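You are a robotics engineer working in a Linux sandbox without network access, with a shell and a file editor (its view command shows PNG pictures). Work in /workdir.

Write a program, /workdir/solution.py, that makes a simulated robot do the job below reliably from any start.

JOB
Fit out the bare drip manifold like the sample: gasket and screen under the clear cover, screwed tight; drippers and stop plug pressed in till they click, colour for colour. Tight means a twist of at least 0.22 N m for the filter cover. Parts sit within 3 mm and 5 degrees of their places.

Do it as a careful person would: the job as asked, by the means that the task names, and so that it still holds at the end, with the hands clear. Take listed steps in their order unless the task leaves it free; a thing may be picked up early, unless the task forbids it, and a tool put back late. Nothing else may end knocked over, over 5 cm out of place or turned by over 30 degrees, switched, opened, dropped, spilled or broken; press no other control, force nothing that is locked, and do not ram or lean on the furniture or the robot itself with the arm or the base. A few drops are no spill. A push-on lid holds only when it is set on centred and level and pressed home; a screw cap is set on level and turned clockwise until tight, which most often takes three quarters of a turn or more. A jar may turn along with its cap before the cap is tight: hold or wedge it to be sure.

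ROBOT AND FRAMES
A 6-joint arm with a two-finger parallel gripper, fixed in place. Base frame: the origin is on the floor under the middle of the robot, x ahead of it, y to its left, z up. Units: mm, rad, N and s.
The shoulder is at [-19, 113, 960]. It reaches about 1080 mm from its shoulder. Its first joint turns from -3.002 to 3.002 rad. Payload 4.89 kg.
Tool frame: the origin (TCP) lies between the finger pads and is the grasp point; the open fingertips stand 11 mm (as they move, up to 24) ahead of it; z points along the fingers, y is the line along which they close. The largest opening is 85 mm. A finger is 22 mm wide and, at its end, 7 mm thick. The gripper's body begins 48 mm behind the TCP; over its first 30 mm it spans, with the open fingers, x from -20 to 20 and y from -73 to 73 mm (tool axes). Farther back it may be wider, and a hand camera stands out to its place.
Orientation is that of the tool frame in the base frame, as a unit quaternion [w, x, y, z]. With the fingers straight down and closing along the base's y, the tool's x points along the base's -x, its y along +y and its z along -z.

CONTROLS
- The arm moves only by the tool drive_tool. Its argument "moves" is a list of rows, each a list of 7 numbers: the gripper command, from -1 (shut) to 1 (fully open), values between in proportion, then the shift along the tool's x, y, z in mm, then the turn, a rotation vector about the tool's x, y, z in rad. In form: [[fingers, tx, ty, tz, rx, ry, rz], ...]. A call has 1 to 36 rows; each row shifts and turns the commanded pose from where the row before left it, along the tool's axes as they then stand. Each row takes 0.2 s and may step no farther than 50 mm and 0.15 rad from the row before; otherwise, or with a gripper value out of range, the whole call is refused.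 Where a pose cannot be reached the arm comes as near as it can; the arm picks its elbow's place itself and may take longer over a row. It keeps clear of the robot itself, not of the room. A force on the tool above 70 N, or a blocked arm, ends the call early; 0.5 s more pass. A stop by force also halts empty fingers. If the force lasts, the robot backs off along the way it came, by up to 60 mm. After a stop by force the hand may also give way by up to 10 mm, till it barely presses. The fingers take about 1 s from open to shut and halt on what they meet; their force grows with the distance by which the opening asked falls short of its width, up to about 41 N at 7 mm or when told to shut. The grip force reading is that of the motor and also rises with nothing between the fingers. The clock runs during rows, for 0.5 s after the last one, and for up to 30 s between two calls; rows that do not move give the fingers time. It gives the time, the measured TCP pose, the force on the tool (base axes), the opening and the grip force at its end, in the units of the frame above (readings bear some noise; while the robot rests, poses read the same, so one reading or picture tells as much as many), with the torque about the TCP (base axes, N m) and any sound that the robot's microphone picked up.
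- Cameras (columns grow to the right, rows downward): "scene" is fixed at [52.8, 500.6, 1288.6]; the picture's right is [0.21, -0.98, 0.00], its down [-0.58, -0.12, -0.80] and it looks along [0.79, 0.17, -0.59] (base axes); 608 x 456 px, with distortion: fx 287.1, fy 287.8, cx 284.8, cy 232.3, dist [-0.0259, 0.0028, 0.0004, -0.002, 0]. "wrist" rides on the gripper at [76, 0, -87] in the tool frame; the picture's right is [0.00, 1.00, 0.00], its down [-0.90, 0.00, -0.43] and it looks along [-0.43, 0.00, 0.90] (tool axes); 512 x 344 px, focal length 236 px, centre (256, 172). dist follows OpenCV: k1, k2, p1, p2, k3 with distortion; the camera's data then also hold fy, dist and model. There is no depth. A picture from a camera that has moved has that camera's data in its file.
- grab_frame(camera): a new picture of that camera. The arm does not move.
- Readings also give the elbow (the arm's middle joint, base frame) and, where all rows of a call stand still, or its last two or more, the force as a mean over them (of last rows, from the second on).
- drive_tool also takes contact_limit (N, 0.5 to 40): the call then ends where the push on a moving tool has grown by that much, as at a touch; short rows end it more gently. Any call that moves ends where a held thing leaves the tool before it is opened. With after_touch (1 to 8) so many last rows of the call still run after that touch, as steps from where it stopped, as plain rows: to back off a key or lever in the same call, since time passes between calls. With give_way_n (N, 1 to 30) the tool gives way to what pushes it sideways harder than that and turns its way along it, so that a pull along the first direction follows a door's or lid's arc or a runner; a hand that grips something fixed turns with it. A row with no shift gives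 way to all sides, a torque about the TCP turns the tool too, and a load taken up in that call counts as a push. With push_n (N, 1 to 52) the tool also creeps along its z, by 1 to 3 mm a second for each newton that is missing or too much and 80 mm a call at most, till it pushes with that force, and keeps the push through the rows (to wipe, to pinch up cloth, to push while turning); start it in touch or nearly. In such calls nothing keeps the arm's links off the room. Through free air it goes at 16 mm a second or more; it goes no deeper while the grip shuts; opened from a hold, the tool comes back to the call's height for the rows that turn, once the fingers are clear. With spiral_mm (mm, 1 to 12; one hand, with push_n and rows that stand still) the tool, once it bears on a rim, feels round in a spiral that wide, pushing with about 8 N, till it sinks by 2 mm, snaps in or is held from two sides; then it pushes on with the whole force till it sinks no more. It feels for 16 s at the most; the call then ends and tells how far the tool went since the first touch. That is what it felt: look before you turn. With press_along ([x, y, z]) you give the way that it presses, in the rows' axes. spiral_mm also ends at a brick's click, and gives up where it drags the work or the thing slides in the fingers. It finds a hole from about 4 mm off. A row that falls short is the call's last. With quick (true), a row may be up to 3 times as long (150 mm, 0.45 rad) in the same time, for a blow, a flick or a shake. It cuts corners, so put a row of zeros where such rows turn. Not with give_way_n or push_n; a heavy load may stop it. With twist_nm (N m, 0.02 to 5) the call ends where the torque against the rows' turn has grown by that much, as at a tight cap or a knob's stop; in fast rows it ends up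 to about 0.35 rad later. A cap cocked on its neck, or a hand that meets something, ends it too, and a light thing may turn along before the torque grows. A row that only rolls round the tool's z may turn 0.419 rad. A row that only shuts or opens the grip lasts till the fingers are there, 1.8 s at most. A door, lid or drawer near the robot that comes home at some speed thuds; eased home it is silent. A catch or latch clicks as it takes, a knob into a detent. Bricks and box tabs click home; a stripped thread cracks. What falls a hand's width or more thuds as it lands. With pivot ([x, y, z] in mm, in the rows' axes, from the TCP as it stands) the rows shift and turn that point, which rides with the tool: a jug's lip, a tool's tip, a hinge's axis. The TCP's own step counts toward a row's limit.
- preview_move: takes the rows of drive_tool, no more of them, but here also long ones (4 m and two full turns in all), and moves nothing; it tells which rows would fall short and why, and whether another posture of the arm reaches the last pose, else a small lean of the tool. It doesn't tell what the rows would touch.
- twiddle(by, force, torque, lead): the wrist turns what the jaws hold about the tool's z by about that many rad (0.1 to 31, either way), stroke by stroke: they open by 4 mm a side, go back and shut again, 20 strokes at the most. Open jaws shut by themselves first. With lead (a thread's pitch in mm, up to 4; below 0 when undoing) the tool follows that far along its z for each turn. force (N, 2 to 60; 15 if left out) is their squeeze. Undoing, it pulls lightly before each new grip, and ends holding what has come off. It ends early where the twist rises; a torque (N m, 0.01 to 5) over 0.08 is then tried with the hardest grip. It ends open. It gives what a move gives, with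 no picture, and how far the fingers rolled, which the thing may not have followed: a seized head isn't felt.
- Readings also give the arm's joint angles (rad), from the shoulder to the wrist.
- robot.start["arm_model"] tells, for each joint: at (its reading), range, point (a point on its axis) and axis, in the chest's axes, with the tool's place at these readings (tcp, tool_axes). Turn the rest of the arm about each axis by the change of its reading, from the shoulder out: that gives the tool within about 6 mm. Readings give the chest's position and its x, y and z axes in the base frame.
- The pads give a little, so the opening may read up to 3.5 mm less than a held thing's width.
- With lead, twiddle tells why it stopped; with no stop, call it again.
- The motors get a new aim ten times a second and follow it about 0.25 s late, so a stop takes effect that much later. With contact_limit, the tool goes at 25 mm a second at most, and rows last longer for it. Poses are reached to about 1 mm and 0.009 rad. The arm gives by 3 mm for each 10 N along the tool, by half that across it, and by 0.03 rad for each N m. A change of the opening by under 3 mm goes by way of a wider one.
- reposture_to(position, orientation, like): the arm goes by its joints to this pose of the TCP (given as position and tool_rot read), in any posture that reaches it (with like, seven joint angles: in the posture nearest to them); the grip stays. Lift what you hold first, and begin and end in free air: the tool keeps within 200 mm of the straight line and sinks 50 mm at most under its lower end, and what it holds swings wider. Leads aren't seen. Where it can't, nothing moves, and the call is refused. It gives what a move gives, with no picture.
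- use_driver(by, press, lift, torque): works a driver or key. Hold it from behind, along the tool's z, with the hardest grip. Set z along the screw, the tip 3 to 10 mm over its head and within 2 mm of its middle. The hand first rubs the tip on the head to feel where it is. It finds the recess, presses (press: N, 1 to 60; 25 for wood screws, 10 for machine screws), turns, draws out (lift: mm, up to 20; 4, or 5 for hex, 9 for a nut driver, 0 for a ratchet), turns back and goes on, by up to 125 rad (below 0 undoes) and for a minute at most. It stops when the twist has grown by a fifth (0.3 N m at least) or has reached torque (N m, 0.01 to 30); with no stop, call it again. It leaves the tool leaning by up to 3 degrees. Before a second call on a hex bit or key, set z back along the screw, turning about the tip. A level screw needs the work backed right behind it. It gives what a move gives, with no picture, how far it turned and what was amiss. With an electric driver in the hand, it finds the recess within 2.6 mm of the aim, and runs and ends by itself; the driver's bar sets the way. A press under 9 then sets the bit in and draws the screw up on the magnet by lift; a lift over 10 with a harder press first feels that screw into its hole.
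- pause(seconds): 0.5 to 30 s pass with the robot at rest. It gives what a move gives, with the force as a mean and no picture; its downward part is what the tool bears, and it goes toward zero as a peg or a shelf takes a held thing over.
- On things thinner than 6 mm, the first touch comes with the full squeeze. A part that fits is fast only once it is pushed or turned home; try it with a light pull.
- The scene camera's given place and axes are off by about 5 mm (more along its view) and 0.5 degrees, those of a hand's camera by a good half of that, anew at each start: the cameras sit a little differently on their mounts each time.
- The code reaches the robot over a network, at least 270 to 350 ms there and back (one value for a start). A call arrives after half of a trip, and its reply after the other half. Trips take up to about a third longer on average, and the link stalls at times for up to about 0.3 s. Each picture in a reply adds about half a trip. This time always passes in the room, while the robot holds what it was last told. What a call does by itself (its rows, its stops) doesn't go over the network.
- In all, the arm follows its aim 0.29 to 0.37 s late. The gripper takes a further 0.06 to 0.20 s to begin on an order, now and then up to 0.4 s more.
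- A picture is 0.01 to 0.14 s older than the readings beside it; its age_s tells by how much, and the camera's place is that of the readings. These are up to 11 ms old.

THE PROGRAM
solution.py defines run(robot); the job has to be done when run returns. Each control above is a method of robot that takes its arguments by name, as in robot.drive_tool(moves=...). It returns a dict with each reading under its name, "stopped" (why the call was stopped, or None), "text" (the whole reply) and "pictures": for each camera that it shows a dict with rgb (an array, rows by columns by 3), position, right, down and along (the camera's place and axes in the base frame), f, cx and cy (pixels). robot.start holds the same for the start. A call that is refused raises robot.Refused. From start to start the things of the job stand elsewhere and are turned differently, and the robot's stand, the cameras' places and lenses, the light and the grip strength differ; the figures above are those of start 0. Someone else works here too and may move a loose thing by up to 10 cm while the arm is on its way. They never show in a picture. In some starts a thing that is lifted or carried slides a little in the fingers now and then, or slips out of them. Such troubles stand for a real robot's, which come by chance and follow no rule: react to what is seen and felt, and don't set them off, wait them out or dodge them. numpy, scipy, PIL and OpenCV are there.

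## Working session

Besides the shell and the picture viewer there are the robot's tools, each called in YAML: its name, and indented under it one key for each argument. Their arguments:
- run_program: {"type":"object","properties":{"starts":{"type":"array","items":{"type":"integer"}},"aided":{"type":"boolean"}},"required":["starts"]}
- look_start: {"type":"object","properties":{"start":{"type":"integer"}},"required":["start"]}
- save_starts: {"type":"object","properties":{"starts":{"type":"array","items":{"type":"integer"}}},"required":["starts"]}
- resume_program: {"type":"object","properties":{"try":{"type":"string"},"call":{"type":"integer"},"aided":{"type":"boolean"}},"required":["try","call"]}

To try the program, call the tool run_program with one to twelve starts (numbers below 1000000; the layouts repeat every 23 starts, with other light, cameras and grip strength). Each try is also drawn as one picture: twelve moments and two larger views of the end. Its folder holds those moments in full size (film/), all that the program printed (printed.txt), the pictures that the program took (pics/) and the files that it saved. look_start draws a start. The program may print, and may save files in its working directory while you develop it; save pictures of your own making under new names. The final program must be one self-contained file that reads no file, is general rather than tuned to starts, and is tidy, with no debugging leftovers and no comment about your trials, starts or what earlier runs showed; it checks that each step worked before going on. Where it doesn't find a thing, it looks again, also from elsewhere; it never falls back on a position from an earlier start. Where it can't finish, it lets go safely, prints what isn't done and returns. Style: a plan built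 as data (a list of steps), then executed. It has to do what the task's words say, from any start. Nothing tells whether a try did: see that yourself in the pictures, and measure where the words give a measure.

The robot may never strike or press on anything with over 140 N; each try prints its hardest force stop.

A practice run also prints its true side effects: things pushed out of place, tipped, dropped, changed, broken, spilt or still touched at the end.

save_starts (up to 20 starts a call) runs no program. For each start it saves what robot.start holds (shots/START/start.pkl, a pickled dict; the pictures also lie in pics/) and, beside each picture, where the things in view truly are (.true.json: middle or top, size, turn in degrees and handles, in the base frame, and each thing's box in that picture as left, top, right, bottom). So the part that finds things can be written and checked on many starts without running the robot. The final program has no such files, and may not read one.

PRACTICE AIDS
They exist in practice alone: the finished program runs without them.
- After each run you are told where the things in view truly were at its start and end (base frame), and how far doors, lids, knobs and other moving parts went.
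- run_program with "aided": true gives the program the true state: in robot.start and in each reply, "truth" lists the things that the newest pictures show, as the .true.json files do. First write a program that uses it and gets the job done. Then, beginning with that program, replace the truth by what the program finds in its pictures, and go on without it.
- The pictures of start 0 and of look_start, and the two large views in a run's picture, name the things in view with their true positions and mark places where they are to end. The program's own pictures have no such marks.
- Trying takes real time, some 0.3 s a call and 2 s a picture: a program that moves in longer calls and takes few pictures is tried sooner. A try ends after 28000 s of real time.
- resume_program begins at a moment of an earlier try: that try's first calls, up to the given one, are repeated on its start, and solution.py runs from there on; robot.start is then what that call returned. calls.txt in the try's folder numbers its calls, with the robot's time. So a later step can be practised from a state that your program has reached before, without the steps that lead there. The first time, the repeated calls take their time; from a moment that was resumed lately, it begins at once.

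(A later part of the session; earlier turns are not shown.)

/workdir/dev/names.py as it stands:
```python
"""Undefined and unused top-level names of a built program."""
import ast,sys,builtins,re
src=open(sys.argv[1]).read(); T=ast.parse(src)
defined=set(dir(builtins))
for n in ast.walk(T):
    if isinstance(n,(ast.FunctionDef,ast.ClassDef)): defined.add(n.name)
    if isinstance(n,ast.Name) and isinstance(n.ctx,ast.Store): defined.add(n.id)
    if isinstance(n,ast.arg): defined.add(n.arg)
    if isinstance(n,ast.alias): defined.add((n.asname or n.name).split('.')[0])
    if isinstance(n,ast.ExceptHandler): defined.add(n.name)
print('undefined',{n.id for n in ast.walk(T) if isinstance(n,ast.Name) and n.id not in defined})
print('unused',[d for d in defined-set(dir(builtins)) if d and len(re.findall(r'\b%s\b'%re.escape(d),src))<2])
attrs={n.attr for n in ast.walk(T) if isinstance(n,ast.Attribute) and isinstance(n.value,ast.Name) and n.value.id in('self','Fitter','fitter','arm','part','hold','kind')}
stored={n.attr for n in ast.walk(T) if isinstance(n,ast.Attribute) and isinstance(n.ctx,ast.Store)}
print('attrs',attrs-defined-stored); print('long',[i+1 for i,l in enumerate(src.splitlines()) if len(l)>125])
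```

```bash
cd /workdir && ls && cat build.sh && grep -n -B4 '^# ------' solution.py | grep -n -v '^--' | head -80
```

```text
__pycache__
all.txt
build.sh
dev
pics
runs
shots
solution.py
src
src_old
src_v2
src_v3
start0
v
#!/bin/bash
cd /workdir; if [ "$1" = final ]; then cat src/p?_*.py > solution.py; else cat src/p?_*.py src/t_log.py > solution.py; fi; python -m py_compile solution.py && python -m pyflakes solution.py 2>/dev/null; wc -l solution.py
1:52-class Lost(Setback):
2:53-    """A search of the whole work area has not found a part."""
3:54-
4:55-
5:56:# ---------------------------------------------------------------- geometry
7:125-    def local(self, points):
8:126-        return (points - self.origin) @ self.pose[1]
9:127-
10:128-
11:129:# ---------------------------------------------------------------- pictures
13:237-    score *= np.exp(-wrap(np.arctan2(grid[..., 1], grid[..., 0]) - bearing(hand)) ** 2 / 2)
14:238-    return [grid[i] for i in peaks(score, 31, 3)]
15:239-
16:240-
17:241:# ---------------------------------------------------------------- outlines and their fit to pictures
19:345-    return sum(cv2.filter2D(total[..., k], -1, weight * wave(angle) / weight.sum())
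20:346-               for k, wave in enumerate((np.cos, np.sin)))
21:347-
22:348-
23:349:# ---------------------------------------------------------------- the manifolds in pictures
25:487-    return x[:6], Frame(x[6:9], x[9])
26:488-
27:489-
28:490-
29:491:# ---------------------------------------------------------------- the parts
31:685-            if sureness > 0.55:
32:686-                yield foot, sureness
33:687-
34:688-
35:689:# ---------------------------------------------------------------- parts that may have toppled
37:749-        sightings.append(Sighting(foot, x[2], tilt, scores(foot, axes, NO_SHIFT)[0]))
38:750-    return max(sightings, key=lambda sighting: sighting.score)
39:751-
40:752-
41:753:# ---------------------------------------------------------------- room for the hand
43:821-        x, y, z = np.moveaxis((points - self.corner) / [self.step, self.step, 2], -1, 0)
44:822-        gap = ndimage.map_coordinates(self.gaps, [np.floor(z), y, x], order=1, mode="nearest").min(-1) - 1
45:823-        return np.exp(-np.maximum(gap, 0) / 4) - np.minimum(gap, 0) / 3
46:824-
47:825:# ---------------------------------------------------------------- the arm
49:950-        return ([(start, self.axes)] if start[2] > self.place[2] + 2 else []) + poses
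50:951-
51:952-
52:953-
53:954:# ---------------------------------------------------------------- the job
55:1557-            self.set_down()
56:1558-        self.rise()
57:1559-
58:1560-
59:1561:# ---------------------------------------------------------------- the plan
```

```bash
cd /workdir && ls src && python - <<'E'
import glob,re
fs=sorted(glob.glob('src/p?_*.py'))
for i,f in enumerate(fs):
    s=open(f).read()
    s=s.strip('\n')+'\n'
    s=re.sub(r'\n+(# -{20,})',r'\n\n\n\1',s)
    if i: s='\n\n'+s
    open(f,'w').write(s)
E
./build.sh final; python dev/names.py solution.py; python - <<'E'
import re
s=open('/workdir/solution.py').read()
print(len(re.findall(r'\n\n\n\n',s)), len(re.findall(r'[^\n]\n\n# ---',s)), max(len(l) for l in s.split('\n')))
E
sed -n 1,130p solution.py
```

```text
p0_base.py
p1_cam.py
p2_fit.py
p3_parts.py
p4_arm.py
p5_job.py
t_collect.py
t_log.py
t_scen.py
t_scen2.py
t_scen3.py
t_scen4.py
t_topple.py
1640 solution.py
undefined set()
unused ['_eye']
attrs set()
long []
0 0 124
"""Fits out a bare drip manifold like the sample beside it.

Units are mm, rad and N; places are in the robot's base frame.
"""
from dataclasses import dataclass
from functools import cache, partial
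from itertools import product

import cv2
import numpy as np
from scipy import ndimage
from scipy.optimize import least_squares
from scipy.spatial import cKDTree
from scipy.spatial.transform import Rotation

UP, UPRIGHT, NO_SHIFT, QUARTER = np.array([0.0, 0.0, 1.0]), np.eye(3), np.zeros((1, 3)), np.pi / 2

# The manifold: heights over the table, lengths from the filter's axis along the row of ports.
USUAL_TABLE = 740.0
PORTS = 56.0 + 24.0 * np.arange(7)
PORT_RADIUS, DECK = 3.3, 33.8
BORE_RADIUS, NECK_RADIUS, NECK_TOP, HOUSING_RADIUS = 11.25, 18.0, 49.0, 27.7
BASE_SPAN, BASE_HALF_WIDTH, BASE_TOP = (-33.5, 213.3), 34.7, 11.0
BAR_END, BAR_HALF_WIDTH, INLET_END, INLET_TOP = 211.8, 13.0, 42.0, 30.0
THREAD_PITCH, TIGHTENING_TORQUE = 2.0, 0.3  # the torque is in N m; 0.22 counts as tight

# The wooden stands: half their length, half their width and their height. The rest's ridge is left out.
HOLDER, HOLDER_HOLES, GASKET_REST = (124.0, 18.0, 14.0), 36.0 * np.arange(-3, 4), (32.0, 32.0, 8.0)

# The hand's camera, in the tool frame.
CAMERA_AT = np.array([76.0, 0.0, -87.0])
CAMERA_AXES = np.array([[0.0, 1.0, 0.0], [-0.9023, 0.0, -0.4311], [-0.4311, 0.0, 0.9023]]).T
LINE_OF_SIGHT = np.array([-0.267, 0.0, 0.964])  # through the part of the picture that the fingers never hide

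# The arm.
SHOULDER = np.array([60.0, 0.0, 960.0])
TOOL_LENGTH, WRIST_OFFSET, WRIST_LINK, JOINT_RADIUS = 242.0, 134.0, 100.0, 65.0
LONGEST_STRETCH, ROLL_LIMIT = 806.0, 3.0
WIDE_OPEN = 85.0
LOWEST_PITCH = np.radians(-30)  # keeps the camera off the table
HEADROOM = 112.0  # over the table: clear of all that stands round the work

# Where the camera looks for loose parts: along the bare manifold and to its left.
SWEEP = ((-110, -70), (90, -90), (290, -60), (270, 140), (90, 170), (-70, 270), (-110, 130))
MOST_VAIN_SEARCHES = 3  # in one step


class Setback(Exception):
    """A step has not worked; it may be tried afresh."""


class Lost(Setback):
    """A search of the whole work area has not found a part."""


# ---------------------------------------------------------------- geometry

def unit(v):
    return v / np.linalg.norm(v, axis=-1, keepdims=True)


def dot(a, b):
    return (a * b).sum(-1)


def heading(yaw):
    return np.stack([np.cos(yaw), np.sin(yaw), np.zeros_like(yaw)], -1)


def bearing(v):
    return np.arctan2(v[..., 1], v[..., 0])


def wrap(angle):
    return (angle + np.pi) % (2 * np.pi) - np.pi


def turned(rotvec):
    return Rotation.from_rotvec(rotvec).as_matrix()


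def flat_distance(a, b):
    return np.linalg.norm((np.asarray(a)[..., :2] - np.asarray(b)[..., :2]), axis=-1)


def at_height(point, z):
    return np.array([point[0], point[1], z])


def tool_axes(yaw, pitch):
    """Fingers down, the camera behind them as seen along yaw; pitch lifts the camera over the fingers."""
    c, s, cp, sp = np.cos(yaw), np.sin(yaw), np.cos(pitch), np.sin(pitch)
    return np.array([[-c * cp, -s, -c * sp], [-s * cp, c, -s * sp], [sp, 0.0, -cp]])


def tipped(yaw, tilt):
    """The axes of a part that is tipped by tilt, its foot toward yaw."""
    return turned(-tilt * heading(yaw + QUARTER))


def yaw_and_pitch(axes):
    return np.arctan2(-axes[0, 1], axes[1, 1]), np.arctan2(axes[2, 0], -axes[2, 2])


def circle(centre, radius, count=32):
    """Points round a level circle, and its tangents there."""
    angles = np.arange(count) * 2 * np.pi / count
    outward = np.c_[np.cos(angles), np.sin(angles), np.zeros(count)]
    return centre + radius * outward, np.cross(UP, outward)


@dataclass
class Frame:
    """Where a long thing stands; for a manifold, the foot of its filter's axis and the way to its ports."""
    origin: np.ndarray
    yaw: float

    @property
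    def pose(self):
        return self.origin, np.array([heading(self.yaw), heading(self.yaw + QUARTER), UP]).T

    def at(self, along, left=0.0, up=0.0):
        return self.origin + np.stack(np.broadcast_arrays(along, left, up), -1) @ self.pose[1].T

    def local(self, points):
        return (points - self.origin) @ self.pose[1]


# ---------------------------------------------------------------- pictures
```

```bash
cd /workdir && sed -n 825,1250p solution.py
```

```text
# ---------------------------------------------------------------- the arm

def posture(place, axes):
    """How far the arm is stretched at this pose, the angle of its last joint, and the ends of the forearm's last link."""
    x, y, z = np.moveaxis(axes, -1, 0)
    wrist = place - TOOL_LENGTH * z
    swing = bearing(wrist - SHOULDER) - np.arcsin(np.minimum(WRIST_OFFSET / flat_distance(wrist, SHOULDER), 1.0))
    side = heading(swing + QUARTER)
    ahead = unit(np.cross(z, side))
    link = wrist - WRIST_LINK * ahead - WRIST_OFFSET * side, wrist - WRIST_LINK * ahead
    return np.linalg.norm(link[0] - SHOULDER, axis=-1), np.arctan2(dot(y, ahead), -dot(x, ahead)), link


def forearm_points(places, axes):
    """Points on the underside of the forearm's last link, which hangs low when the tool leans."""
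    first, last = posture(places, axes)[2]
    bowl = np.vstack([circle(-z * UP, np.sqrt(JOINT_RADIUS ** 2 - z ** 2), 8)[0] for z in (30, 52, 63)])
    return np.concatenate([(first + t * (last - first))[..., None, :] + bowl for t in (0, 0.33, 0.67, 1)], -2)


def reachable(place, axes):
    stretch, roll, _ = posture(place, axes)
    return 220 < stretch < LONGEST_STRETCH and abs(roll) < ROLL_LIMIT - 0.04


def strain(places, axes, table):
    """Next to 0 where the arm takes these poses and rises from them with ease, 1 or more where it may not."""
    lift = table + HEADROOM + 24 - places[..., 2:]
    stretch, roll, (forearm, _) = posture(np.stack([places, places + lift * UP]), axes)
    clearance = forearm[..., 2] - JOINT_RADIUS - table
    return (np.maximum(stretch - LONGEST_STRETCH + 15, 0) ** 2 / 900 + (np.maximum(HEADROOM - clearance, 0) / 60) ** 2
            + 0.02 * abs(roll) + 100 * ((abs(roll) > ROLL_LIMIT - 0.1) | (clearance < 12))).max(0)


def fingertip(opening):
    """How far the fingertips stand ahead of the tool's origin."""
    return np.interp(opening, [16, 30, 51, 66, 85], [24.0, 23.4, 21.0, 17.7, 11.0])


def hand_points(opening):
    """Points on the outside of the hand, in the tool frame."""
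    tip, half = fingertip(opening), opening / 2
    sections = [(tip, 11, half, half + 7.5), (tip - 10, 11, half, half + 7.5), (tip - 20, 11, half, half + 14),
                (tip - 37, 16, half, half + 33), (tip - 58, 20, half, max(half + 33, 62)),
                (-48, 20, 0, 62), (-78, 38, 0, 62)]
    points = [(x, side * y, z) for z, wide, inner, outer in sections for side in (-1, 1)
              for x in np.linspace(-wide, wide, 7) for y in np.linspace(inner, outer, 2 + int((outer - inner) / 8))]
    camera = [circle(CAMERA_AT + z * UP, np.sqrt(32 ** 2 - z ** 2), count=16)[0] for z in (0, 16, 27, 31)]
    wrist = [circle(z * UP, 45 if z > -170 else 65, count=12)[0] for z in range(-100, -290, -22)]
    return np.vstack([points, *camera, *wrist])


class Arm:
    def __init__(self, robot):
        self.robot, self.state = robot, robot.start
        self.opening = WIDE_OPEN
        self.sounds = []

    place = property(lambda self: np.array(self.state["position"], float))
    axes = property(lambda self: Rotation.from_quat(np.roll(self.state["tool_rot"], -1)).as_matrix())
    width = property(lambda self: self.state["gripper_width"])
    force = property(lambda self: np.array(self.state.get("mean force", self.state["force"]), float))

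    def call(self, control, **arguments):
        """Works a control; gives the reason why it stopped early, if it did."""
        try:
            self.state = getattr(self.robot, control)(**arguments)
        except self.robot.Refused as refusal:
            raise Setback(f"{control} was refused: {refusal}") from refusal
        if self.state.get("heard"):
            self.sounds.append(str(self.state["heard"]))
        return self.state["stopped"]

    def row(self, shift=(0, 0, 0), turn=(0, 0, 0)):
        return [float(v) for v in (2 * self.opening / WIDE_OPEN - 1, *shift, *turn)]

    def follow(self, poses, pace=45.0, **options):
        """Drives through the poses in straight lines."""
        rows, place, axes = [], self.place, self.axes
        for goal, goal_axes in poses:
            turn = Rotation.from_matrix(axes.T @ goal_axes).as_rotvec()
            count = int(max(np.linalg.norm(goal - place) / pace, np.linalg.norm(turn) / 0.145)) + 1
            rows += [self.row((axes @ turned(turn * i / count)).T @ (goal - place) / count, turn / count)
                     for i in range(count)]
            place, axes = goal, goal_axes
        for i in range(0, len(rows), 36):
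            stopped = self.call("drive_tool", moves=rows[i:i + 36], **options)
            if stopped:
                return stopped
        return None

    def move(self, place, axes=None, **options):
        return self.follow([(place, self.axes if axes is None else axes)], **options)

    def settle(self, place, axes, tolerance=0.6):
        """Corrects the pose till it is as near as asked, as near as it gets, or the hand touches something."""
        for attempt in range(6):
            near = flat_distance(self.place, place) < tolerance + 0.1 * attempt and abs(self.place[2] - place[2]) < 1.5
            if near or self.move(place, axes, pace=4.0, contact_limit=6):
                break

    def grip(self, opening):
        self.opening = min(opening, WIDE_OPEN)
        self.call("drive_tool", moves=[self.row()])

    def route(self, goal, axes, floor):
        """Poses from here to the goal with the tool's origin over floor(axes), within reach and the roll's range."""
        start = at_height(self.place, max(self.place[2], floor(self.axes)))
        goal = at_height(goal, max(goal[2], floor(axes)))
        (yaw, pitch), (goal_yaw, goal_pitch) = yaw_and_pitch(self.axes), yaw_and_pitch(axes)
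        swing = wrap(bearing(goal - SHOULDER) - bearing(start - SHOULDER))
        turn = swing + posture(start, self.axes)[1] - posture(goal, axes)[1]
        turn += wrap(goal_yaw - yaw - turn)
        radii = [flat_distance(p, SHOULDER) for p in (start, goal)]
        for pull_in in (0, 40, 80, 120, 170, 230):
            count = 1 + int(max((np.linalg.norm(goal - start) + 3 * pull_in) / 40,
                                np.hypot(turn, goal_pitch - pitch) / 0.14))
            poses = []
            for t in np.arange(1, count + 1) / count:
                radius = np.interp(t, [0, 1], radii) - pull_in * np.sin(np.pi * t) ** 0.7
                place = SHOULDER + radius * heading(bearing(start - SHOULDER) + t * swing)
                tool = tool_axes(yaw + t * turn, pitch + t * (goal_pitch - pitch))
                poses.append((at_height(place, max(start[2] + t * (goal[2] - start[2]), floor(tool))), tool))
            if max(posture(*pose)[0] for pose in poses) < LONGEST_STRETCH + 4:
                break
        return ([(start, self.axes)] if start[2] > self.place[2] + 2 else []) + poses


# ---------------------------------------------------------------- the job

@dataclass
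class Hold:
    """A part in the hand: the tool's pitch at which it is upright, and its foot in the tool frame."""
    part: Part
    pitch: float
    foot: np.ndarray
    set_down_at: float = None  # the tilt at which it goes back on the table; None if it is to be fitted
    across: float = 0.0  # the tool's yaw less the part's: a quarter turn either way if it is held by its ends
    misses: int = 0

    width = property(lambda self: self.part.whole.height if self.across else self.part.kind.width)
    opening = property(lambda self: self.width + self.part.kind.opening - self.part.kind.width)

    def points(self):
        return self.foot + self.part.whole.surface(np.zeros(3)) @ tool_axes(0.0, self.pitch)


class Fitter:
    def __init__(self, robot):
        self.robot, self.arm = robot, Arm(robot)
        self.mount, self.table = np.zeros(6), USUAL_TABLE
        self.bare = self.sample = self.hold = None
        self.views, self.parts, self.blocks = [], [], []

    # -------- getting about

    def floor(self, axes):
        """The lowest height of the tool's origin at which the hand and its load pass over everything."""
        points = np.vstack([hand_points(self.arm.width), *([self.hold.points()] if self.hold else [])])
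        return self.table + HEADROOM - (points @ axes[2]).min()

    def check(self, stopped):
        if self.hold and self.arm.width < self.hold.part.kind.width - 5:
            part = self.hold.part
            part.last_seen, part.set_downs, self.hold = self.held_foot(), 0, None
            raise Setback(f"the {part.name} has left the hand")
        if stopped:
            raise Setback(f"the arm was {stopped}")

    def travel(self, place, axes):
        self.check(self.arm.follow(self.arm.route(place, axes, self.floor)))

    def lower(self, place, axes):
        stopped = self.arm.move(place, axes, pace=5.0, contact_limit=8)
        self.check(None)
        if stopped and "blocked" not in stopped:
            self.map_obstacle()
        self.check(stopped)

    def rise(self):
        arm = self.arm
        self.check(arm.move(at_height(arm.place, max(arm.place[2], self.floor(arm.axes))), pace=15.0))

    # -------- looking

    def picture(self):
        """A view from the hand's camera, placed by the arm's own reading so that eye and hand agree."""
        arm = self.arm
        self.check(arm.call("drive_tool", moves=[arm.row()]))
        picture = self.robot.grab_frame(camera="wrist")["pictures"]["wrist"]
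        return View({**picture, "position": arm.place + arm.axes @ CAMERA_AT}, self.mount, arm.width)

    def look(self, target, distance, yaw=None, slant=0.0):
        """A picture of the target from about that far off, that yaw and that slant from straight above."""
        now = posture(self.arm.place, self.arm.axes)[1]
        level = -np.arcsin(LINE_OF_SIGHT[0])
        options = []
        for pitch in level + np.radians(np.arange(-48, 31, 6)):
            lowest = self.floor(tool_axes(0, pitch))
            for turn in np.radians(np.arange(0, 360, 15)) + (yaw if yaw is not None else yaw_and_pitch(self.arm.axes)[0]):
                axes = tool_axes(turn, pitch)
                ray, under = axes @ LINE_OF_SIGHT, target - axes @ CAMERA_AT
                place = under - ray * max(distance, (under[2] - lowest) / ray[2])
                if reachable(place, axes):
                    wish = 0.1 * abs(posture(place, axes)[1] - now) if yaw is None else 0.5 * abs(wrap(turn - yaw))
                    options.append((abs(level - slant - pitch) + wish, place, axes))
        if not options:
            raise Setback("no pose of the arm shows that place")
        self.travel(*min(options, key=lambda option: option[0])[1:])
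        return self.picture()

    def find_manifold(self):
        hand, tried = self.arm.place, []
        spots = likely_spots(View(self.robot.start["pictures"]["scene"]), hand)
        spots += [at_height(SHOULDER + 700 * heading(bearing(hand) + turn), self.table)
                  for turn in (0, 0.7, -0.7, 1.4, -1.4)]
        for spot in spots:
            nearer = SHOULDER + (spot - SHOULDER) * min(1, 800 / flat_distance(spot, SHOULDER))
            for bar in dark_bars(self.look(at_height(nearer, self.table), 500, bearing(spot)), self.table):
                if flat_distance(bar, SHOULDER) < 1000 and sum(flat_distance(bar, old) < 60 for old in tried) < 2:
                    tried.append(bar)
                    view = self.look(bar, 290, bearing(bar) + 0.8 * (-1) ** len(tried))
                    frame = find_bare_manifold(view, bar, self.table)
                    if frame:
                        self.bare = frame
                        return
        raise Setback("the bare manifold is nowhere to be seen")

    def calibrate_camera(self):
        middle = self.bare.at(100, 0, DECK)
        self.table = self.bare.origin[2]
        self.views = [self.look(middle, 215, bearing(middle) + turn, slant) for turn, slant in
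                      ((2.5, 0.0), (1.3, 0.6), (0.1, 0.1), (-1.2, 0.6), (-1.8, -0.4), (-2.7, 0.0))]
        self.mount, self.bare = calibrate(self.views, self.bare)
        self.table = self.bare.origin[2]
        for view in self.views:
            view.correct(self.mount)

    def look_round(self, spot, distance=250):
        return [self.look(spot, distance, bearing(spot) + turn, 0.25) for turn in (-1.9, 0.0, 1.9)]

    def survey(self):
        self.views += [self.look(self.bare.at(along, left, 20), 290) for along, left in SWEEP]

    def look_beside_manifold(self):
        for left in (110, -110):
            self.views += self.look_round(self.bare.at(110, left, DECK))

    def read_sample(self):
        """Finds the sample and lists the parts that it shows, in the order in which they go on."""
        faces = ring_candidates(self.views, self.bare.at(100), 330, self.table + PRESS_IN.seat + PRESS_IN.shape.face,
                                PRESS_IN.face_edges, 30)
        frames = [frame_of_row(faces[index], self.table) for index in rows_of_seven(faces, 0.03)]
        frames = [frame for frame in frames if flat_distance(frame.at(128), self.bare.at(128)) > 30]
        if not frames:
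            raise Setback("the sample is nowhere to be seen")
        filter_parts = [Part("gasket", GASKET, 0.0, ORANGE, GASKET.shape),
                        Part("screen", SCREEN, 0.0, LIGHT_BLUE, WHOLE_SCREEN),
                        Part("cover", COVER, 0.0, DARK_GREY, WHOLE_COVER)]
        ports = [Part(f"dripper of port {k + 1}", PRESS_IN, along, None, WHOLE_DRIPPER) for k, along in enumerate(PORTS)]
        self.sample, share = fit_manifold(self.views, max(frames, key=partial(right_way_round, self.views)),
                                          [(part.kind.shape, part.seat) for part in filter_parts + ports])
        if share < 0.3:
            raise Setback("the sample does not show clearly")
        for part in ports:
            part.shade = shade_at(self.views, PRESS_IN, self.sample.at(*part.seat))
        plug = max(ports, key=lambda part: ring_colour(self.views, self.sample.at(part.along, 0, 52), 0.5).min())
        plug.name, plug.whole = "stop plug", WHOLE_PLUG
        self.parts = filter_parts + [part for part in ports[::-1] if part is not plug] + [plug]

    def vacant(self, place, part):
        """Whether this part may be loose at the place: it is off the manifolds, and no twin of the part stands there."""
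        twins = [other for other in self.parts if other.foot is not None and np.linalg.norm(other.shade - part.shade) < 0.5]
        return not (any(BASE_SPAN[0] < u < BASE_SPAN[1] and abs(v) < BASE_HALF_WIDTH
                        for u, v, _ in (self.bare.local(place), self.sample.local(place)))
                    or any(flat_distance(place, twin.foot) < 12 for twin in twins))

    def mismatch(self, part, views, foot):
        """How unlike the part the colour is at this place: under 1 where it will do."""
        seen = shade_at(views, part.kind, foot)
        own = np.linalg.norm(seen - part.shade)
        nearest = min(np.linalg.norm(seen - other.shade) for other in self.parts if other.kind is part.kind)
        return own / (0.25 if part.kind is PRESS_IN else 0.42) + (own > nearest + 0.03)

    def identify_parts(self):
        """Gives a foot to the parts that the views show standing loose."""
        for kind in {part.kind for part in self.parts}:
            found = list(standing_parts(self.views, kind, self.bare.at(90), 420, self.table))
            for part in (part for part in self.parts if part.kind is kind):
                options = [(self.mismatch(part, self.views, foot), sureness, foot) for foot, sureness in found
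                           if self.vacant(foot, part)]
                options = [option for option in options if option[0] < 1]
                if options:
                    part.foot = part.last_seen = min(options, key=lambda option: 0.5 * option[0] - option[1])[2]

    def sightings(self, part, spot, half, distance, least_score):
        """Looks round a spot; gives the poses in which the part may stand or lie there, the likeliest first."""
        def has_its_colour(seen):
            pose = seen.foot, tipped(seen.yaw, seen.tilt), NO_SHIFT
            rival = max(colouring(views, other, *pose)[0] for other in self.parts if other.whole is part.whole)
            return colouring(views, part, *pose)[0] > max(0.8 * rival, 0.1)

        views = self.look_round(at_height(spot, self.table + 10), distance)
        found = [resting_pose(views, part, foot, [(0.0, 0.0, foot[2])])
                 for foot, _ in standing_parts(views, part.kind, spot, half, self.table)
                 if self.vacant(foot, part) and self.mismatch(part, views, foot) < 1]
        patches = [patch for patch in colour_patches(views, part, level_grid(spot, half, 2.0, self.table))
                   if self.vacant(patch, part) and self.mapped(self.tabletop, patch[None])[0]]
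        toppled = [resting_pose(views, part, patch, part.toppled_rests(self.table)) for patch in patches[:10]]
        found += [seen for seen in toppled if seen.score > least_score and has_its_colour(seen)]
        return sorted(found, key=lambda seen: -seen.score)

    def search(self, part):
        """Finds a loose part afresh, upright or toppled, beginning where it was last seen."""
        spots, tried = [self.bare.at(along, left) for along, left in SWEEP], []
        for spot in spots if part.last_seen is None else [part.last_seen, *spots]:
            for lead in self.sightings(part, spot, 220, 290, 0.55)[:4]:
                if all(flat_distance(lead.foot, old) > 15 for old in tried):
                    tried.append(lead.foot)
                    for seen in self.sightings(part, lead.foot, 30 + part.whole.height, 200, part.kind.sure_score):
                        moved = part.last_seen is None or flat_distance(seen.foot, part.last_seen) > 3
                        part.foot = part.last_seen = seen.foot
                        part.yaw, part.tilt = seen.yaw, seen.tilt
                        if moved:
                            self.clutter[flat_distance(self.grid, part.points.mean(0)) < part.whole.height / 2 + 10] = 0
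                        return
        raise Lost(f"the {part.name} is nowhere to be seen")

    def find_the_rest(self):
        for part in self.parts:
            if part.foot is None:
                self.search(part)

    def locate_manifold(self, views):
        """Measures the manifold's place anew, however far it has been moved; tells whether the views show it."""
        middle, face = self.bare.at(PORTS.mean()), self.table + PRESS_IN.seat + PRESS_IN.shape.face
        points = np.vstack([ring_candidates(views, middle, 230, face, PRESS_IN.face_edges, 20),
                            *(holes(view, middle, self.table + DECK) for view in views)])
        rows = [frame_of_row(points[index], self.table) for index in rows_of_seven(points, 0.03)]
        rows = {tuple(np.round(frame.origin / 8)): frame for frame in rows if abs(wrap(frame.yaw - self.bare.yaw)) < QUARTER
                and flat_distance(frame.at(PORTS.mean()), self.sample.at(PORTS.mean())) > 30}
        fits = [fit_manifold(views, frame, self.fitted_shapes()) for frame in (self.bare, *rows.values())]
        frame, share = max(fits, key=lambda fit: fit[1])
        found = share > 0.55 and not off_by_whole_ports(views, frame, self.fitted_shapes(), 0.0)
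        if found:
            self.bare = frame
        return found

    def look_at_manifold(self, along=PORTS[2]):
        for aim, distance in ((along, 215), (PORTS[3], 240), (PORTS[3], 340)):
            views = self.look_round(self.bare.at(aim, 0, DECK), distance)
            if self.hold:
                for view in views:
                    view.hide(self.held_surface(view))
            if self.locate_manifold(views):
                return views
        raise Setback("the manifold is nowhere to be seen")

    def map_stands(self):
        """Enters in the map the wooden stands, which hardly differ from the table; the parts on them give them away."""
        raised = [part for part in self.parts if part.foot is not None and part.foot[2] > self.table + 2]
        for part in {part.kind: part for part in raised}.values():
            spot = at_height(part.foot, self.table)
            self.blocks.append((Frame(spot, self.bare.yaw), GASKET_REST) if part.kind is GASKET
                               else (find_holder(self.views, spot), HOLDER))

    def map_clutter(self):
        self.grid = level_grid(self.bare.at(90), 480, 2.5, self.table)
        known = self.known_heights(self.grid, None) > 0
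        self.tabletop, heights = clutter_heights(self.views, self.grid)
        self.clutter = heights * (ndimage.distance_transform_edt(~known) > 6)

    def mapped(self, layer, places):
        cells = (places - self.grid[0, 0]) / 2.5
        return ndimage.map_coordinates(layer, [cells[..., 1], cells[..., 0]], order=0)

    def map_obstacle(self):
        """Enters in the map what the hand has come down on; the torque of a light push tells where it touches."""
        arm = self.arm
        self.press_down(6, 4)
        if arm.force[2] > 3:
            touch = arm.place + 1000 * np.cross(arm.force, arm.state["moment"]) / dot(arm.force, arm.force)
            points = arm.place + hand_points(arm.width) @ arm.axes.T
            point = points[np.argmin(flat_distance(points, touch) + 0.3 * points[:, 2])]
            self.clutter = np.maximum(self.clutter, (point[2] - self.table + 3) * (flat_distance(self.grid, point) < 7))

    def fitted_shapes(self):
        return [(part.kind.shape, part.seat) for part in self.parts if part.fitted]

    # -------- choosing a hold

    def known_heights(self, grid, without):
        loose = [(part.kind.shape, self.bare.local(part.foot)) for part in self.parts
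                 if part.foot is not None and part is not without]
        return np.max([assembly_heights(grid, self.bare, self.fitted_shapes() + loose),
                       assembly_heights(grid, self.sample, [(part.kind.shape, part.seat) for part in self.parts]),
                       *(block_heights(grid, frame, size) for frame, size in self.blocks)], axis=0)

    def reliefs(self, around, without):
        """What is known to stand round a place, and what may stand there besides; one part is left out."""
        grid = level_grid(around, 190, 1.5, self.table)
        return Relief(grid, self.known_heights(grid, without)), Relief(grid, self.mapped(self.clutter, grid))

    def awkwardness(self, grip, places, axes, reliefs):
        """Next to 0 for poses at which the arm is at ease and the hand has room, open and shut; 1 is too much."""
        hand = np.vstack([hand_points(grip.opening), hand_points(grip.width)])
        points = np.concatenate([places[..., None, :] + hand @ np.swapaxes(axes, -1, -2), forearm_points(places, axes)], -2)
        return strain(places, axes, self.table) + 3 * reliefs[0].crowding(points) + reliefs[1].crowding(points)

    def best_axes(self, part, foot, pitch, reliefs):
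        """The tool's axes for holding the part upright with its foot at this place, and how awkward that is."""
        kind = part.kind
        in_hand = kind.foot_in_hand(pitch)
        yaws = self.bare.yaw + np.radians(np.arange(0, 360, 6))
        axes = np.array([tool_axes(yaw, pitch) for yaw in yaws])
        places = foot - axes @ in_hand
        face = in_hand + kind.shape.face * axes[0, 2]
        sight = face + np.linspace(0.1, 0.6, 12)[:, None] * (CAMERA_AT - face)
        sight = places[:, None] + sight @ np.swapaxes(axes, -1, -2)
        cost = self.awkwardness(kind, places, axes, reliefs)
        cost += 0.2 * reliefs[0].crowding(sight) + 0.1 * reliefs[1].crowding(sight)
        cost += (1.0 if kind is GASKET else 0.05) * np.sin(yaws - self.bare.yaw) ** 2
        return axes[cost.argmin()], cost.min()

    def hold_for_fitting(self, part):
        """The tool's axes and the hold for picking up a standing part such that it can be fitted at the same pitch."""
```

```bash
cd /workdir && sed -n 1250,1645p solution.py
```

```text
        """The tool's axes and the hold for picking up a standing part such that it can be fitted at the same pitch."""
        sites = [(foot, self.reliefs(foot, part)) for foot in (part.foot, self.seat_for_planning(part))]
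        options = []
        for pitch in LOWEST_PITCH + np.radians(np.arange(0, 66, 5)):
            (axes, at_pick), (_, at_seat) = (self.best_axes(part, foot, pitch, reliefs) for foot, reliefs in sites)
            cost = at_pick + at_seat + (4.0 if part.kind is GASKET else 1.5) * abs(pitch) - 0.3 * pitch
            options.append((cost, axes, Hold(part, pitch, part.kind.foot_in_hand(pitch))))
        return min(options, key=lambda option: option[0])[1:]

    def hold_for_turning(self, part):
        """The same for a toppled part: to give it a quarter turn or, for want of room, to take it where there is more."""
        lies, height, options = part.tilt == QUARTER, part.foot[2] - self.table, []
        detour = 0.4 + 1.0 * part.set_downs
        sides = [(part.yaw, QUARTER), (part.yaw + np.pi, -QUARTER)]
        for yaw, tilt in sides if lies else [(yaw, np.pi) for yaw in np.radians(np.arange(0, 360, 10))]:
            for pitch in LOWEST_PITCH + np.radians(np.arange(0, 61, 10)):
                turns = tilt > 0 and pitch == LOWEST_PITCH
                hold = Hold(part, pitch + tilt, part.kind.toppled_foot_in_hand(pitch, tilt, height), tilt - turns * QUARTER)
                options.append((0 if turns else detour + abs(pitch), tool_axes(yaw, pitch), hold))
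        for side, aside in product((-1, 1), (-5, 5)) if lies else ():
            foot = np.array([aside, -side * part.whole.height / 2, fingertip(part.whole.height) + 1.5 - height])
            hold = Hold(part, QUARTER, foot, QUARTER, across=side * QUARTER)
            options.append((detour + 0.3, tool_axes(part.yaw + hold.across, 0.0), hold))
        reliefs = self.reliefs(part.foot, part)
        costs = [cost + self.awkwardness(hold, part.foot - axes @ hold.foot, axes, reliefs) for cost, axes, hold in options]
        return options[np.argmin(costs)][1:]

    def free_pose(self):
        """A pose at which the held part rests on a clear spot of the table, with room for the next hold on it too."""
        hold, part = self.hold, self.hold.part
        tilt, heights = hold.set_down_at, (self.known_heights(self.grid, part), self.clutter)
        room = 2.5 * np.minimum(ndimage.distance_transform_edt(self.tabletop),
                                ndimage.distance_transform_edt(np.maximum(*heights) == 0))[::8, ::8]
        spots = self.grid[::8, ::8]
        roomy = (room > part.whole.radius + 20) & (flat_distance(spots, SHOULDER) < 980)
        feet = spots[roomy] + part.rest_height(tilt) * UP
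        beyond_the_ports = (self.bare.at(BAR_END + 110) + self.sample.at(BAR_END + 110)) / 2
        reliefs, options = [Relief(self.grid, layer) for layer in heights], []
        for yaw in np.radians(np.arange(0, 360, 15)):
            axes = tool_axes(yaw, hold.pitch - tilt)
            places = feet - axes @ hold.foot
            cost = self.awkwardness(hold, places, axes, reliefs) + strain(places, tool_axes(yaw, 0.0), self.table)
            cost += (30 / room[roomy]) ** 2 + flat_distance(feet, beyond_the_ports) / 400
            if tilt:
                next_axes = tool_axes(yaw - hold.across + np.pi * (tilt < 0), LOWEST_PITCH)
                in_hand = part.kind.toppled_foot_in_hand(LOWEST_PITCH, abs(tilt), part.rest_height(tilt))
                cost += self.awkwardness(part.kind, feet - next_axes @ in_hand, next_axes, reliefs)
            options.append((cost.min(), places[cost.argmin()], axes))
        return min(options, key=lambda option: option[0])[1:]

    def seat_for_planning(self, part):
        return self.bare.at(part.along, 0, part.kind.landing + (3 if part.kind is GASKET else 0))

    # -------- picking up and setting down

    def pick(self, part):
        arm = self.arm
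        axes, hold = self.hold_for_turning(part) if part.tilt else self.hold_for_fitting(part)
        lowest = (part.foot + (hand_points(hold.width) - hold.foot) @ axes.T)[:, 2].min()
        off_the_table = max(self.table + 4 - lowest, 0)
        just_clear = part.points[:, 2].max() + 3 - lowest
        grasp = lambda over: foot - axes @ hold.foot + over * UP
        foot, part.foot = part.foot, None
        arm.opening = hold.opening
        self.travel(grasp(0), axes)
        self.lower(grasp(just_clear + 20), axes)
        if not part.tilt:
            foot = part.last_seen = self.confirmed(part, foot)
        arm.settle(grasp(just_clear), axes)
        arm.move(grasp(off_the_table), axes, pace=2.5, contact_limit=5)
        if arm.place[2] > grasp(off_the_table + 4)[2]:
            self.map_obstacle()
            raise Setback(f"the fingers met something beside the {part.name}")
        if off_the_table:
            arm.grip(hold.width + 6)
            arm.move(grasp(-1.0), axes, pace=1.0, contact_limit=3)
        arm.grip(0)
        if not -3.5 < arm.width - hold.width < (6 if part.tilt else 3):
            raise Setback(f"the fingers did not close on the {part.name}")
        hold.foot = np.where([True, False, True], (foot - arm.place) @ arm.axes, hold.foot)
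        self.hold = hold
        self.check(arm.move(arm.place + 16 * UP, axes, pace=4.0))
        self.rise()

    def confirmed(self, part, foot):
        """The foot of a standing part as measured from near by."""
        view = self.picture()
        foot, share = fit_near(view, part, foot, level_grid((0, 0), 6, 0.5, 0.0).reshape(-1, 3))
        if share < 0.5 or self.mismatch(part, [view], foot) > 1.3:
            raise Setback(f"the {part.name} is not where it was")
        return foot

    def set_down(self):
        arm = self.arm
        place, axes = self.free_pose()
        self.travel(place, tool_axes(yaw_and_pitch(axes)[0], 0.0))
        self.travel(place, axes)
        self.lower(place + 20 * UP, axes)
        touched = arm.move(place - 14 * UP, axes, pace=1.0, contact_limit=3)
        self.check(None)
        if not touched:
            self.tabletop &= flat_distance(self.grid, self.held_foot()) > 60
            raise Setback(f"there is no table under the {self.hold.part.name}")
        self.press_down(2, 5)
        self.hold.part.set_downs += 1
        self.let_go()

    def let_go(self):
        hold = self.hold
        hold.part.last_seen = self.held_foot()
        self.arm.grip(hold.opening)
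        self.hold = None
        self.check(self.arm.move(self.arm.place + 20 * UP, pace=5.0))
        self.rise()

    # -------- fitting

    def held_foot(self):
        return self.arm.place + self.arm.axes @ self.hold.foot

    def held_height(self):
        return self.held_foot()[2] - self.table

    def held_surface(self, view):
        """Points on the held part as it was when the view was taken."""
        return view.given_place + (self.hold.points() - CAMERA_AT) @ CAMERA_AXES @ view.given_axes.T

    def measure_hold(self, view):
        """Measures where the part sits in the hand: it may be off to one side, or have slid along the plumb line."""
        arm, believed = self.arm, self.held_foot()
        across, options = Frame(np.zeros(3), yaw_and_pitch(arm.axes)[0]), [(-np.inf, believed)]
        for along, up, doubt in ((np.arange(-7, 7.1, 0.5), 0.0, 0.0), (0.0, np.arange(-20, -0.9, 0.5), 0.15),
                                 (0.0, np.arange(2, 8.1, 0.5), 0.35)):
            shifts = across.at(*np.meshgrid(along, np.arange(-1.5, 1.6, 0.5), up)).reshape(-1, 3)
            foot, share = fit_near(view, self.hold.part, believed, shifts)
            if share > 0.4:
                options.append((share - doubt - 0.15 * flat_distance(foot, believed), foot))
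        self.hold.foot = (max(options, key=lambda option: option[0])[1] - arm.place) @ arm.axes

    def take_aim(self, leeway):
        """Measures the hold and the place of the seat; tells whether the manifold has stayed put."""
        part, view = self.hold.part, self.picture()
        fingers, view.hidden = view.hidden, np.zeros_like(view.hidden)
        self.measure_hold(view)
        view.hidden = fingers
        view.hide(self.held_surface(view))
        frame, share = fit_manifold([view], self.bare, self.fitted_shapes(), part.along, yaw_stiffness=60)
        stayed = (share > 0.5 and flat_distance(frame.at(part.along), self.bare.at(part.along)) < 2.5
                  and not off_by_whole_ports([view], frame, self.fitted_shapes(), leeway))
        if stayed:
            self.bare = frame
        return stayed

    def press_down(self, force, rows, **options):
        self.arm.call("drive_tool", moves=[self.arm.row()] * rows, push_n=force,
                      press_along=[float(v) for v in -self.arm.axes[2]], **options)
        self.check(None)

    def clicked(self):
        return bool(self.arm.sounds) and any(word in self.arm.sounds[-1] for word in ("snap", "click"))

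    def lifts_off(self):
        """Lifts the held part off the manifold, gently; one that is caught in its seat is lowered again."""
        self.press_down(1, 5)
        caught = self.arm.move(self.arm.place + 12 * UP, pace=1.0, contact_limit=4)
        self.check(None)
        if caught:
            self.press_down(3, 8)
        return not caught

    def bring_over_seat(self, part):
        seat = self.seat_for_planning(part)
        axes, _ = self.best_axes(part, seat, self.hold.pitch, self.reliefs(seat, part))
        self.travel(seat - axes @ self.hold.foot, axes)
        return axes

    def insert(self, part):
        arm, kind = self.arm, part.kind
        axes = self.bring_over_seat(part)
        if not self.take_aim(leeway=0.0):
            self.look_at_manifold()
            axes = self.bring_over_seat(part)
        over_seat = lambda height: self.bare.at(part.along, 0, height) - axes @ self.hold.foot
        self.check(arm.move(at_height(over_seat(0), arm.place[2]), axes))
        self.lower(over_seat(kind.entry + 10), axes)
        if not self.take_aim(leeway=0.1) and not self.hold.misses:
            self.hold.misses += 1
            raise Setback(f"the seat of the {part.name} is not where it was")
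        arm.settle(over_seat(kind.entry + 2.5), axes, tolerance=0.4)
        arm.sounds.clear()
        arm.move(over_seat(kind.landing - 2), axes, pace=1.5, contact_limit=4)
        if self.held_height() > kind.landing + 2.5 and not self.clicked():
            self.press_down(8, 3, spiral_mm=3)
        self.check(None)
        too_high = self.held_height() - kind.entry
        if too_high > -3 and not self.clicked() and self.lifts_off():
            self.hold.foot -= np.clip(too_high, 0, 15) * arm.axes[2]
            self.hold.misses += 1
            self.hold.set_down_at = 0.0 if self.hold.misses > 1 else None
            raise Setback(f"the {part.name} does not go in")
        for force in (7, 11, 16) if kind is PRESS_IN else ():
            if not self.clicked():
                self.press_down(force, 5)
        part.fitted = kind is not PRESS_IN or self.clicked()
        self.let_go()
        if not part.fitted:
            raise Setback(f"the {part.name} does not click")

    def press_home(self, part):
        """Presses with shut fingers on a part that stands in its port."""
        arm, top = self.arm, self.bare.at(*part.seat) + part.whole.height * UP
        axes, _ = self.best_axes(part, top, 0.0, self.reliefs(top, part))
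        place = top + fingertip(0) * UP
        arm.opening = 0
        self.travel(place, axes)
        self.lower(place + 20 * UP, axes)
        arm.settle(place + 12 * UP, axes)
        arm.sounds.clear()
        arm.move(place - 2 * UP, axes, pace=1.5, contact_limit=4)
        for force in (7, 12, 20):
            if not self.clicked():
                self.press_down(force, 5)
        home = self.clicked() or arm.place[2] < place[2] + 1.5
        self.rise()
        if not home:
            raise Setback(f"the {part.name} does not go home")

    def left_on_seat(self, part):
        """Whether a part that was last seen at its seat stands there, at home or a little higher."""
        if flat_distance(part.last_seen, self.bare.at(part.along)) > 120:
            return False
        views = self.look_at_manifold(part.along)
        return any(self.seated(part, views, high) for high in (0, 4, 8))

    def fit(self, part):
        """Brings a part to its place; a toppled one is first stood up, by a quarter turn at a time."""
        if not part.fitted and not self.hold and part.foot is None and self.left_on_seat(part):
            if part.kind is PRESS_IN:
                self.press_home(part)
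            part.fitted = True
        for _ in range(6):
            if not part.fitted and not self.hold:
                if part.foot is None:
                    self.search(part)
                self.pick(part)
            if self.hold and self.hold.set_down_at is not None:
                self.set_down()
            elif self.hold:
                self.insert(part)
        if not part.fitted:
            raise Setback(f"the {part.name} does not stay upright")
        if part.kind in (GASKET, SCREEN) and not self.seated(part, self.look_at_manifold(0.0)):
            part.fitted = False
            raise Setback(f"the {part.name} does not sit in its place")

    def screw_tight(self, cover):
        arm = self.arm
        self.look_at_manifold(0.0)
        place = self.bare.at(0, 0, COVER.landing + 1) - tool_axes(0, 0) @ COVER.foot_in_hand(0.0)
        axes = min((tool_axes(yaw, 0.0) for yaw in np.radians(np.arange(0, 360, 10))),
                   key=lambda tool: abs(posture(place, tool)[1]))
        arm.opening = COVER.opening
        self.travel(place, axes)
        arm.settle(place + 31 * UP, axes)
        self.lower(place, axes)
        tight = False
        for _ in range(6):
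            if not tight:
                stopped = arm.call("twiddle", by=25, force=25, torque=TIGHTENING_TORQUE, lead=THREAD_PITCH)
                tight = "torque" in (stopped or "") and abs(arm.state["fingers rolled"]) < 0.3
        arm.grip(COVER.opening + 4)
        self.rise()
        if not tight:
            raise Setback("the cover does not come tight")
        if not self.seated(cover, self.look_at_manifold(0.0)):
            raise Setback("the cover is not down on its gasket")

    # -------- checking

    def seated(self, part, views, high=0.0):
        """Whether the views show the part on its seat, or that much higher."""
        seat = self.bare.at(*part.seat) + high * UP
        foot, share = fit_upright(views, part.kind, seat)
        return (share > (0.3 if part.kind is COVER else 0.5) and np.linalg.norm(foot - seat) < 3.5
                and self.mismatch(part, views, foot) < 1.3)

    def inspect(self):
        for part in self.parts:
            if not part.fitted:
                self.fit(part)
        views = self.look_at_manifold(PORTS[3])
        for part in self.parts:
            if part.kind is PRESS_IN:
                part.fitted = self.seated(part, views) or self.seated(part, self.look_at_manifold(part.along))
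        if not all(part.fitted for part in self.parts):
            raise Setback("not on its seat: " + ", ".join(part.name for part in self.parts if not part.fitted))

    def draw_back(self):
        """Takes the hand up and away, with the part if it still holds one."""
        if not self.hold and self.arm.opening < 1:
            self.arm.grip(self.arm.width + 12)
        self.rise()

    def leave(self):
        if self.hold:
            self.hold.set_down_at = self.hold.set_down_at or 0.0
            self.set_down()
        self.rise()


# ---------------------------------------------------------------- the plan

@dataclass
class Step:
    title: str
    action: object
    arguments: tuple = ()
    attempts: int = 3
    remedy: object = None  # what is done before a further attempt
    vital: bool = True  # if it is not, the plan goes on without it, and the closing inspection takes it up again


SURVEY = [
    Step("find the bare manifold", Fitter.find_manifold, attempts=2),
    Step("calibrate the hand's camera on it", Fitter.calibrate_camera, remedy=Fitter.find_manifold),
    Step("look over the table", Fitter.survey),
    Step("read the sample", Fitter.read_sample, remedy=Fitter.look_beside_manifold),
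    Step("pick out the loose parts", Fitter.identify_parts),
    Step("map the stands that they are on", Fitter.map_stands),
    Step("map what else stands in the way", Fitter.map_clutter),
    Step("search for the parts that did not show", Fitter.find_the_rest, attempts=2),
]


def assembly(parts):
    plan = []
    for part in parts:
        plan.append(Step(f"fit the {part.name}", Fitter.fit, (part,), attempts=10, remedy=Fitter.look_at_manifold,
                         vital=part.kind is not PRESS_IN))
        if part.kind is COVER:
            plan.append(Step("screw the cover tight", Fitter.screw_tight, (part,)))
    return plan + [Step("inspect the ports", Fitter.inspect, attempts=6)]


def setback_of(title, action, *arguments):
    """Runs an action; gives the setback that ended it, if any."""
    try:
        action(*arguments)
    except (Setback, ValueError, LookupError, cv2.error) as setback:
        print(f"setback: {title}: {setback}")
        return setback
    return None


def carried_out(fitter, step):
    """Tries a step till it works, its attempts are used up, or its part has been searched for in vain too often."""
    vain_searches = 0
    for attempt in range(step.attempts):
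        if attempt and step.remedy:
            setback_of(step.title, step.remedy, fitter)
        setback = setback_of(step.title, step.action, fitter, *step.arguments)
        if setback is None:
            return True
        setback_of("draw back", fitter.draw_back)
        vain_searches += isinstance(setback, Lost)
        if vain_searches == MOST_VAIN_SEARCHES:
            break
    return False


def execute(fitter, plan):
    """Works through the plan; if it has to stop, it gives the steps from there on."""
    for index, step in enumerate(plan):
        if carried_out(fitter, step):
            print(f"done: {step.title}")
        elif step.vital or fitter.hold:
            return plan[index:]
    return []


def run(robot):
    fitter = Fitter(robot)
    left = execute(fitter, SURVEY) or execute(fitter, assembly(fitter.parts))
    setback_of("let go and stand clear", fitter.leave)
    for step in left:
        print(f"not done: {step.title}")
    for part in fitter.parts:
        if not part.fitted:
            print(f"not fitted: the {part.name}")
    if not left:
        print("the manifold is fitted out")
```

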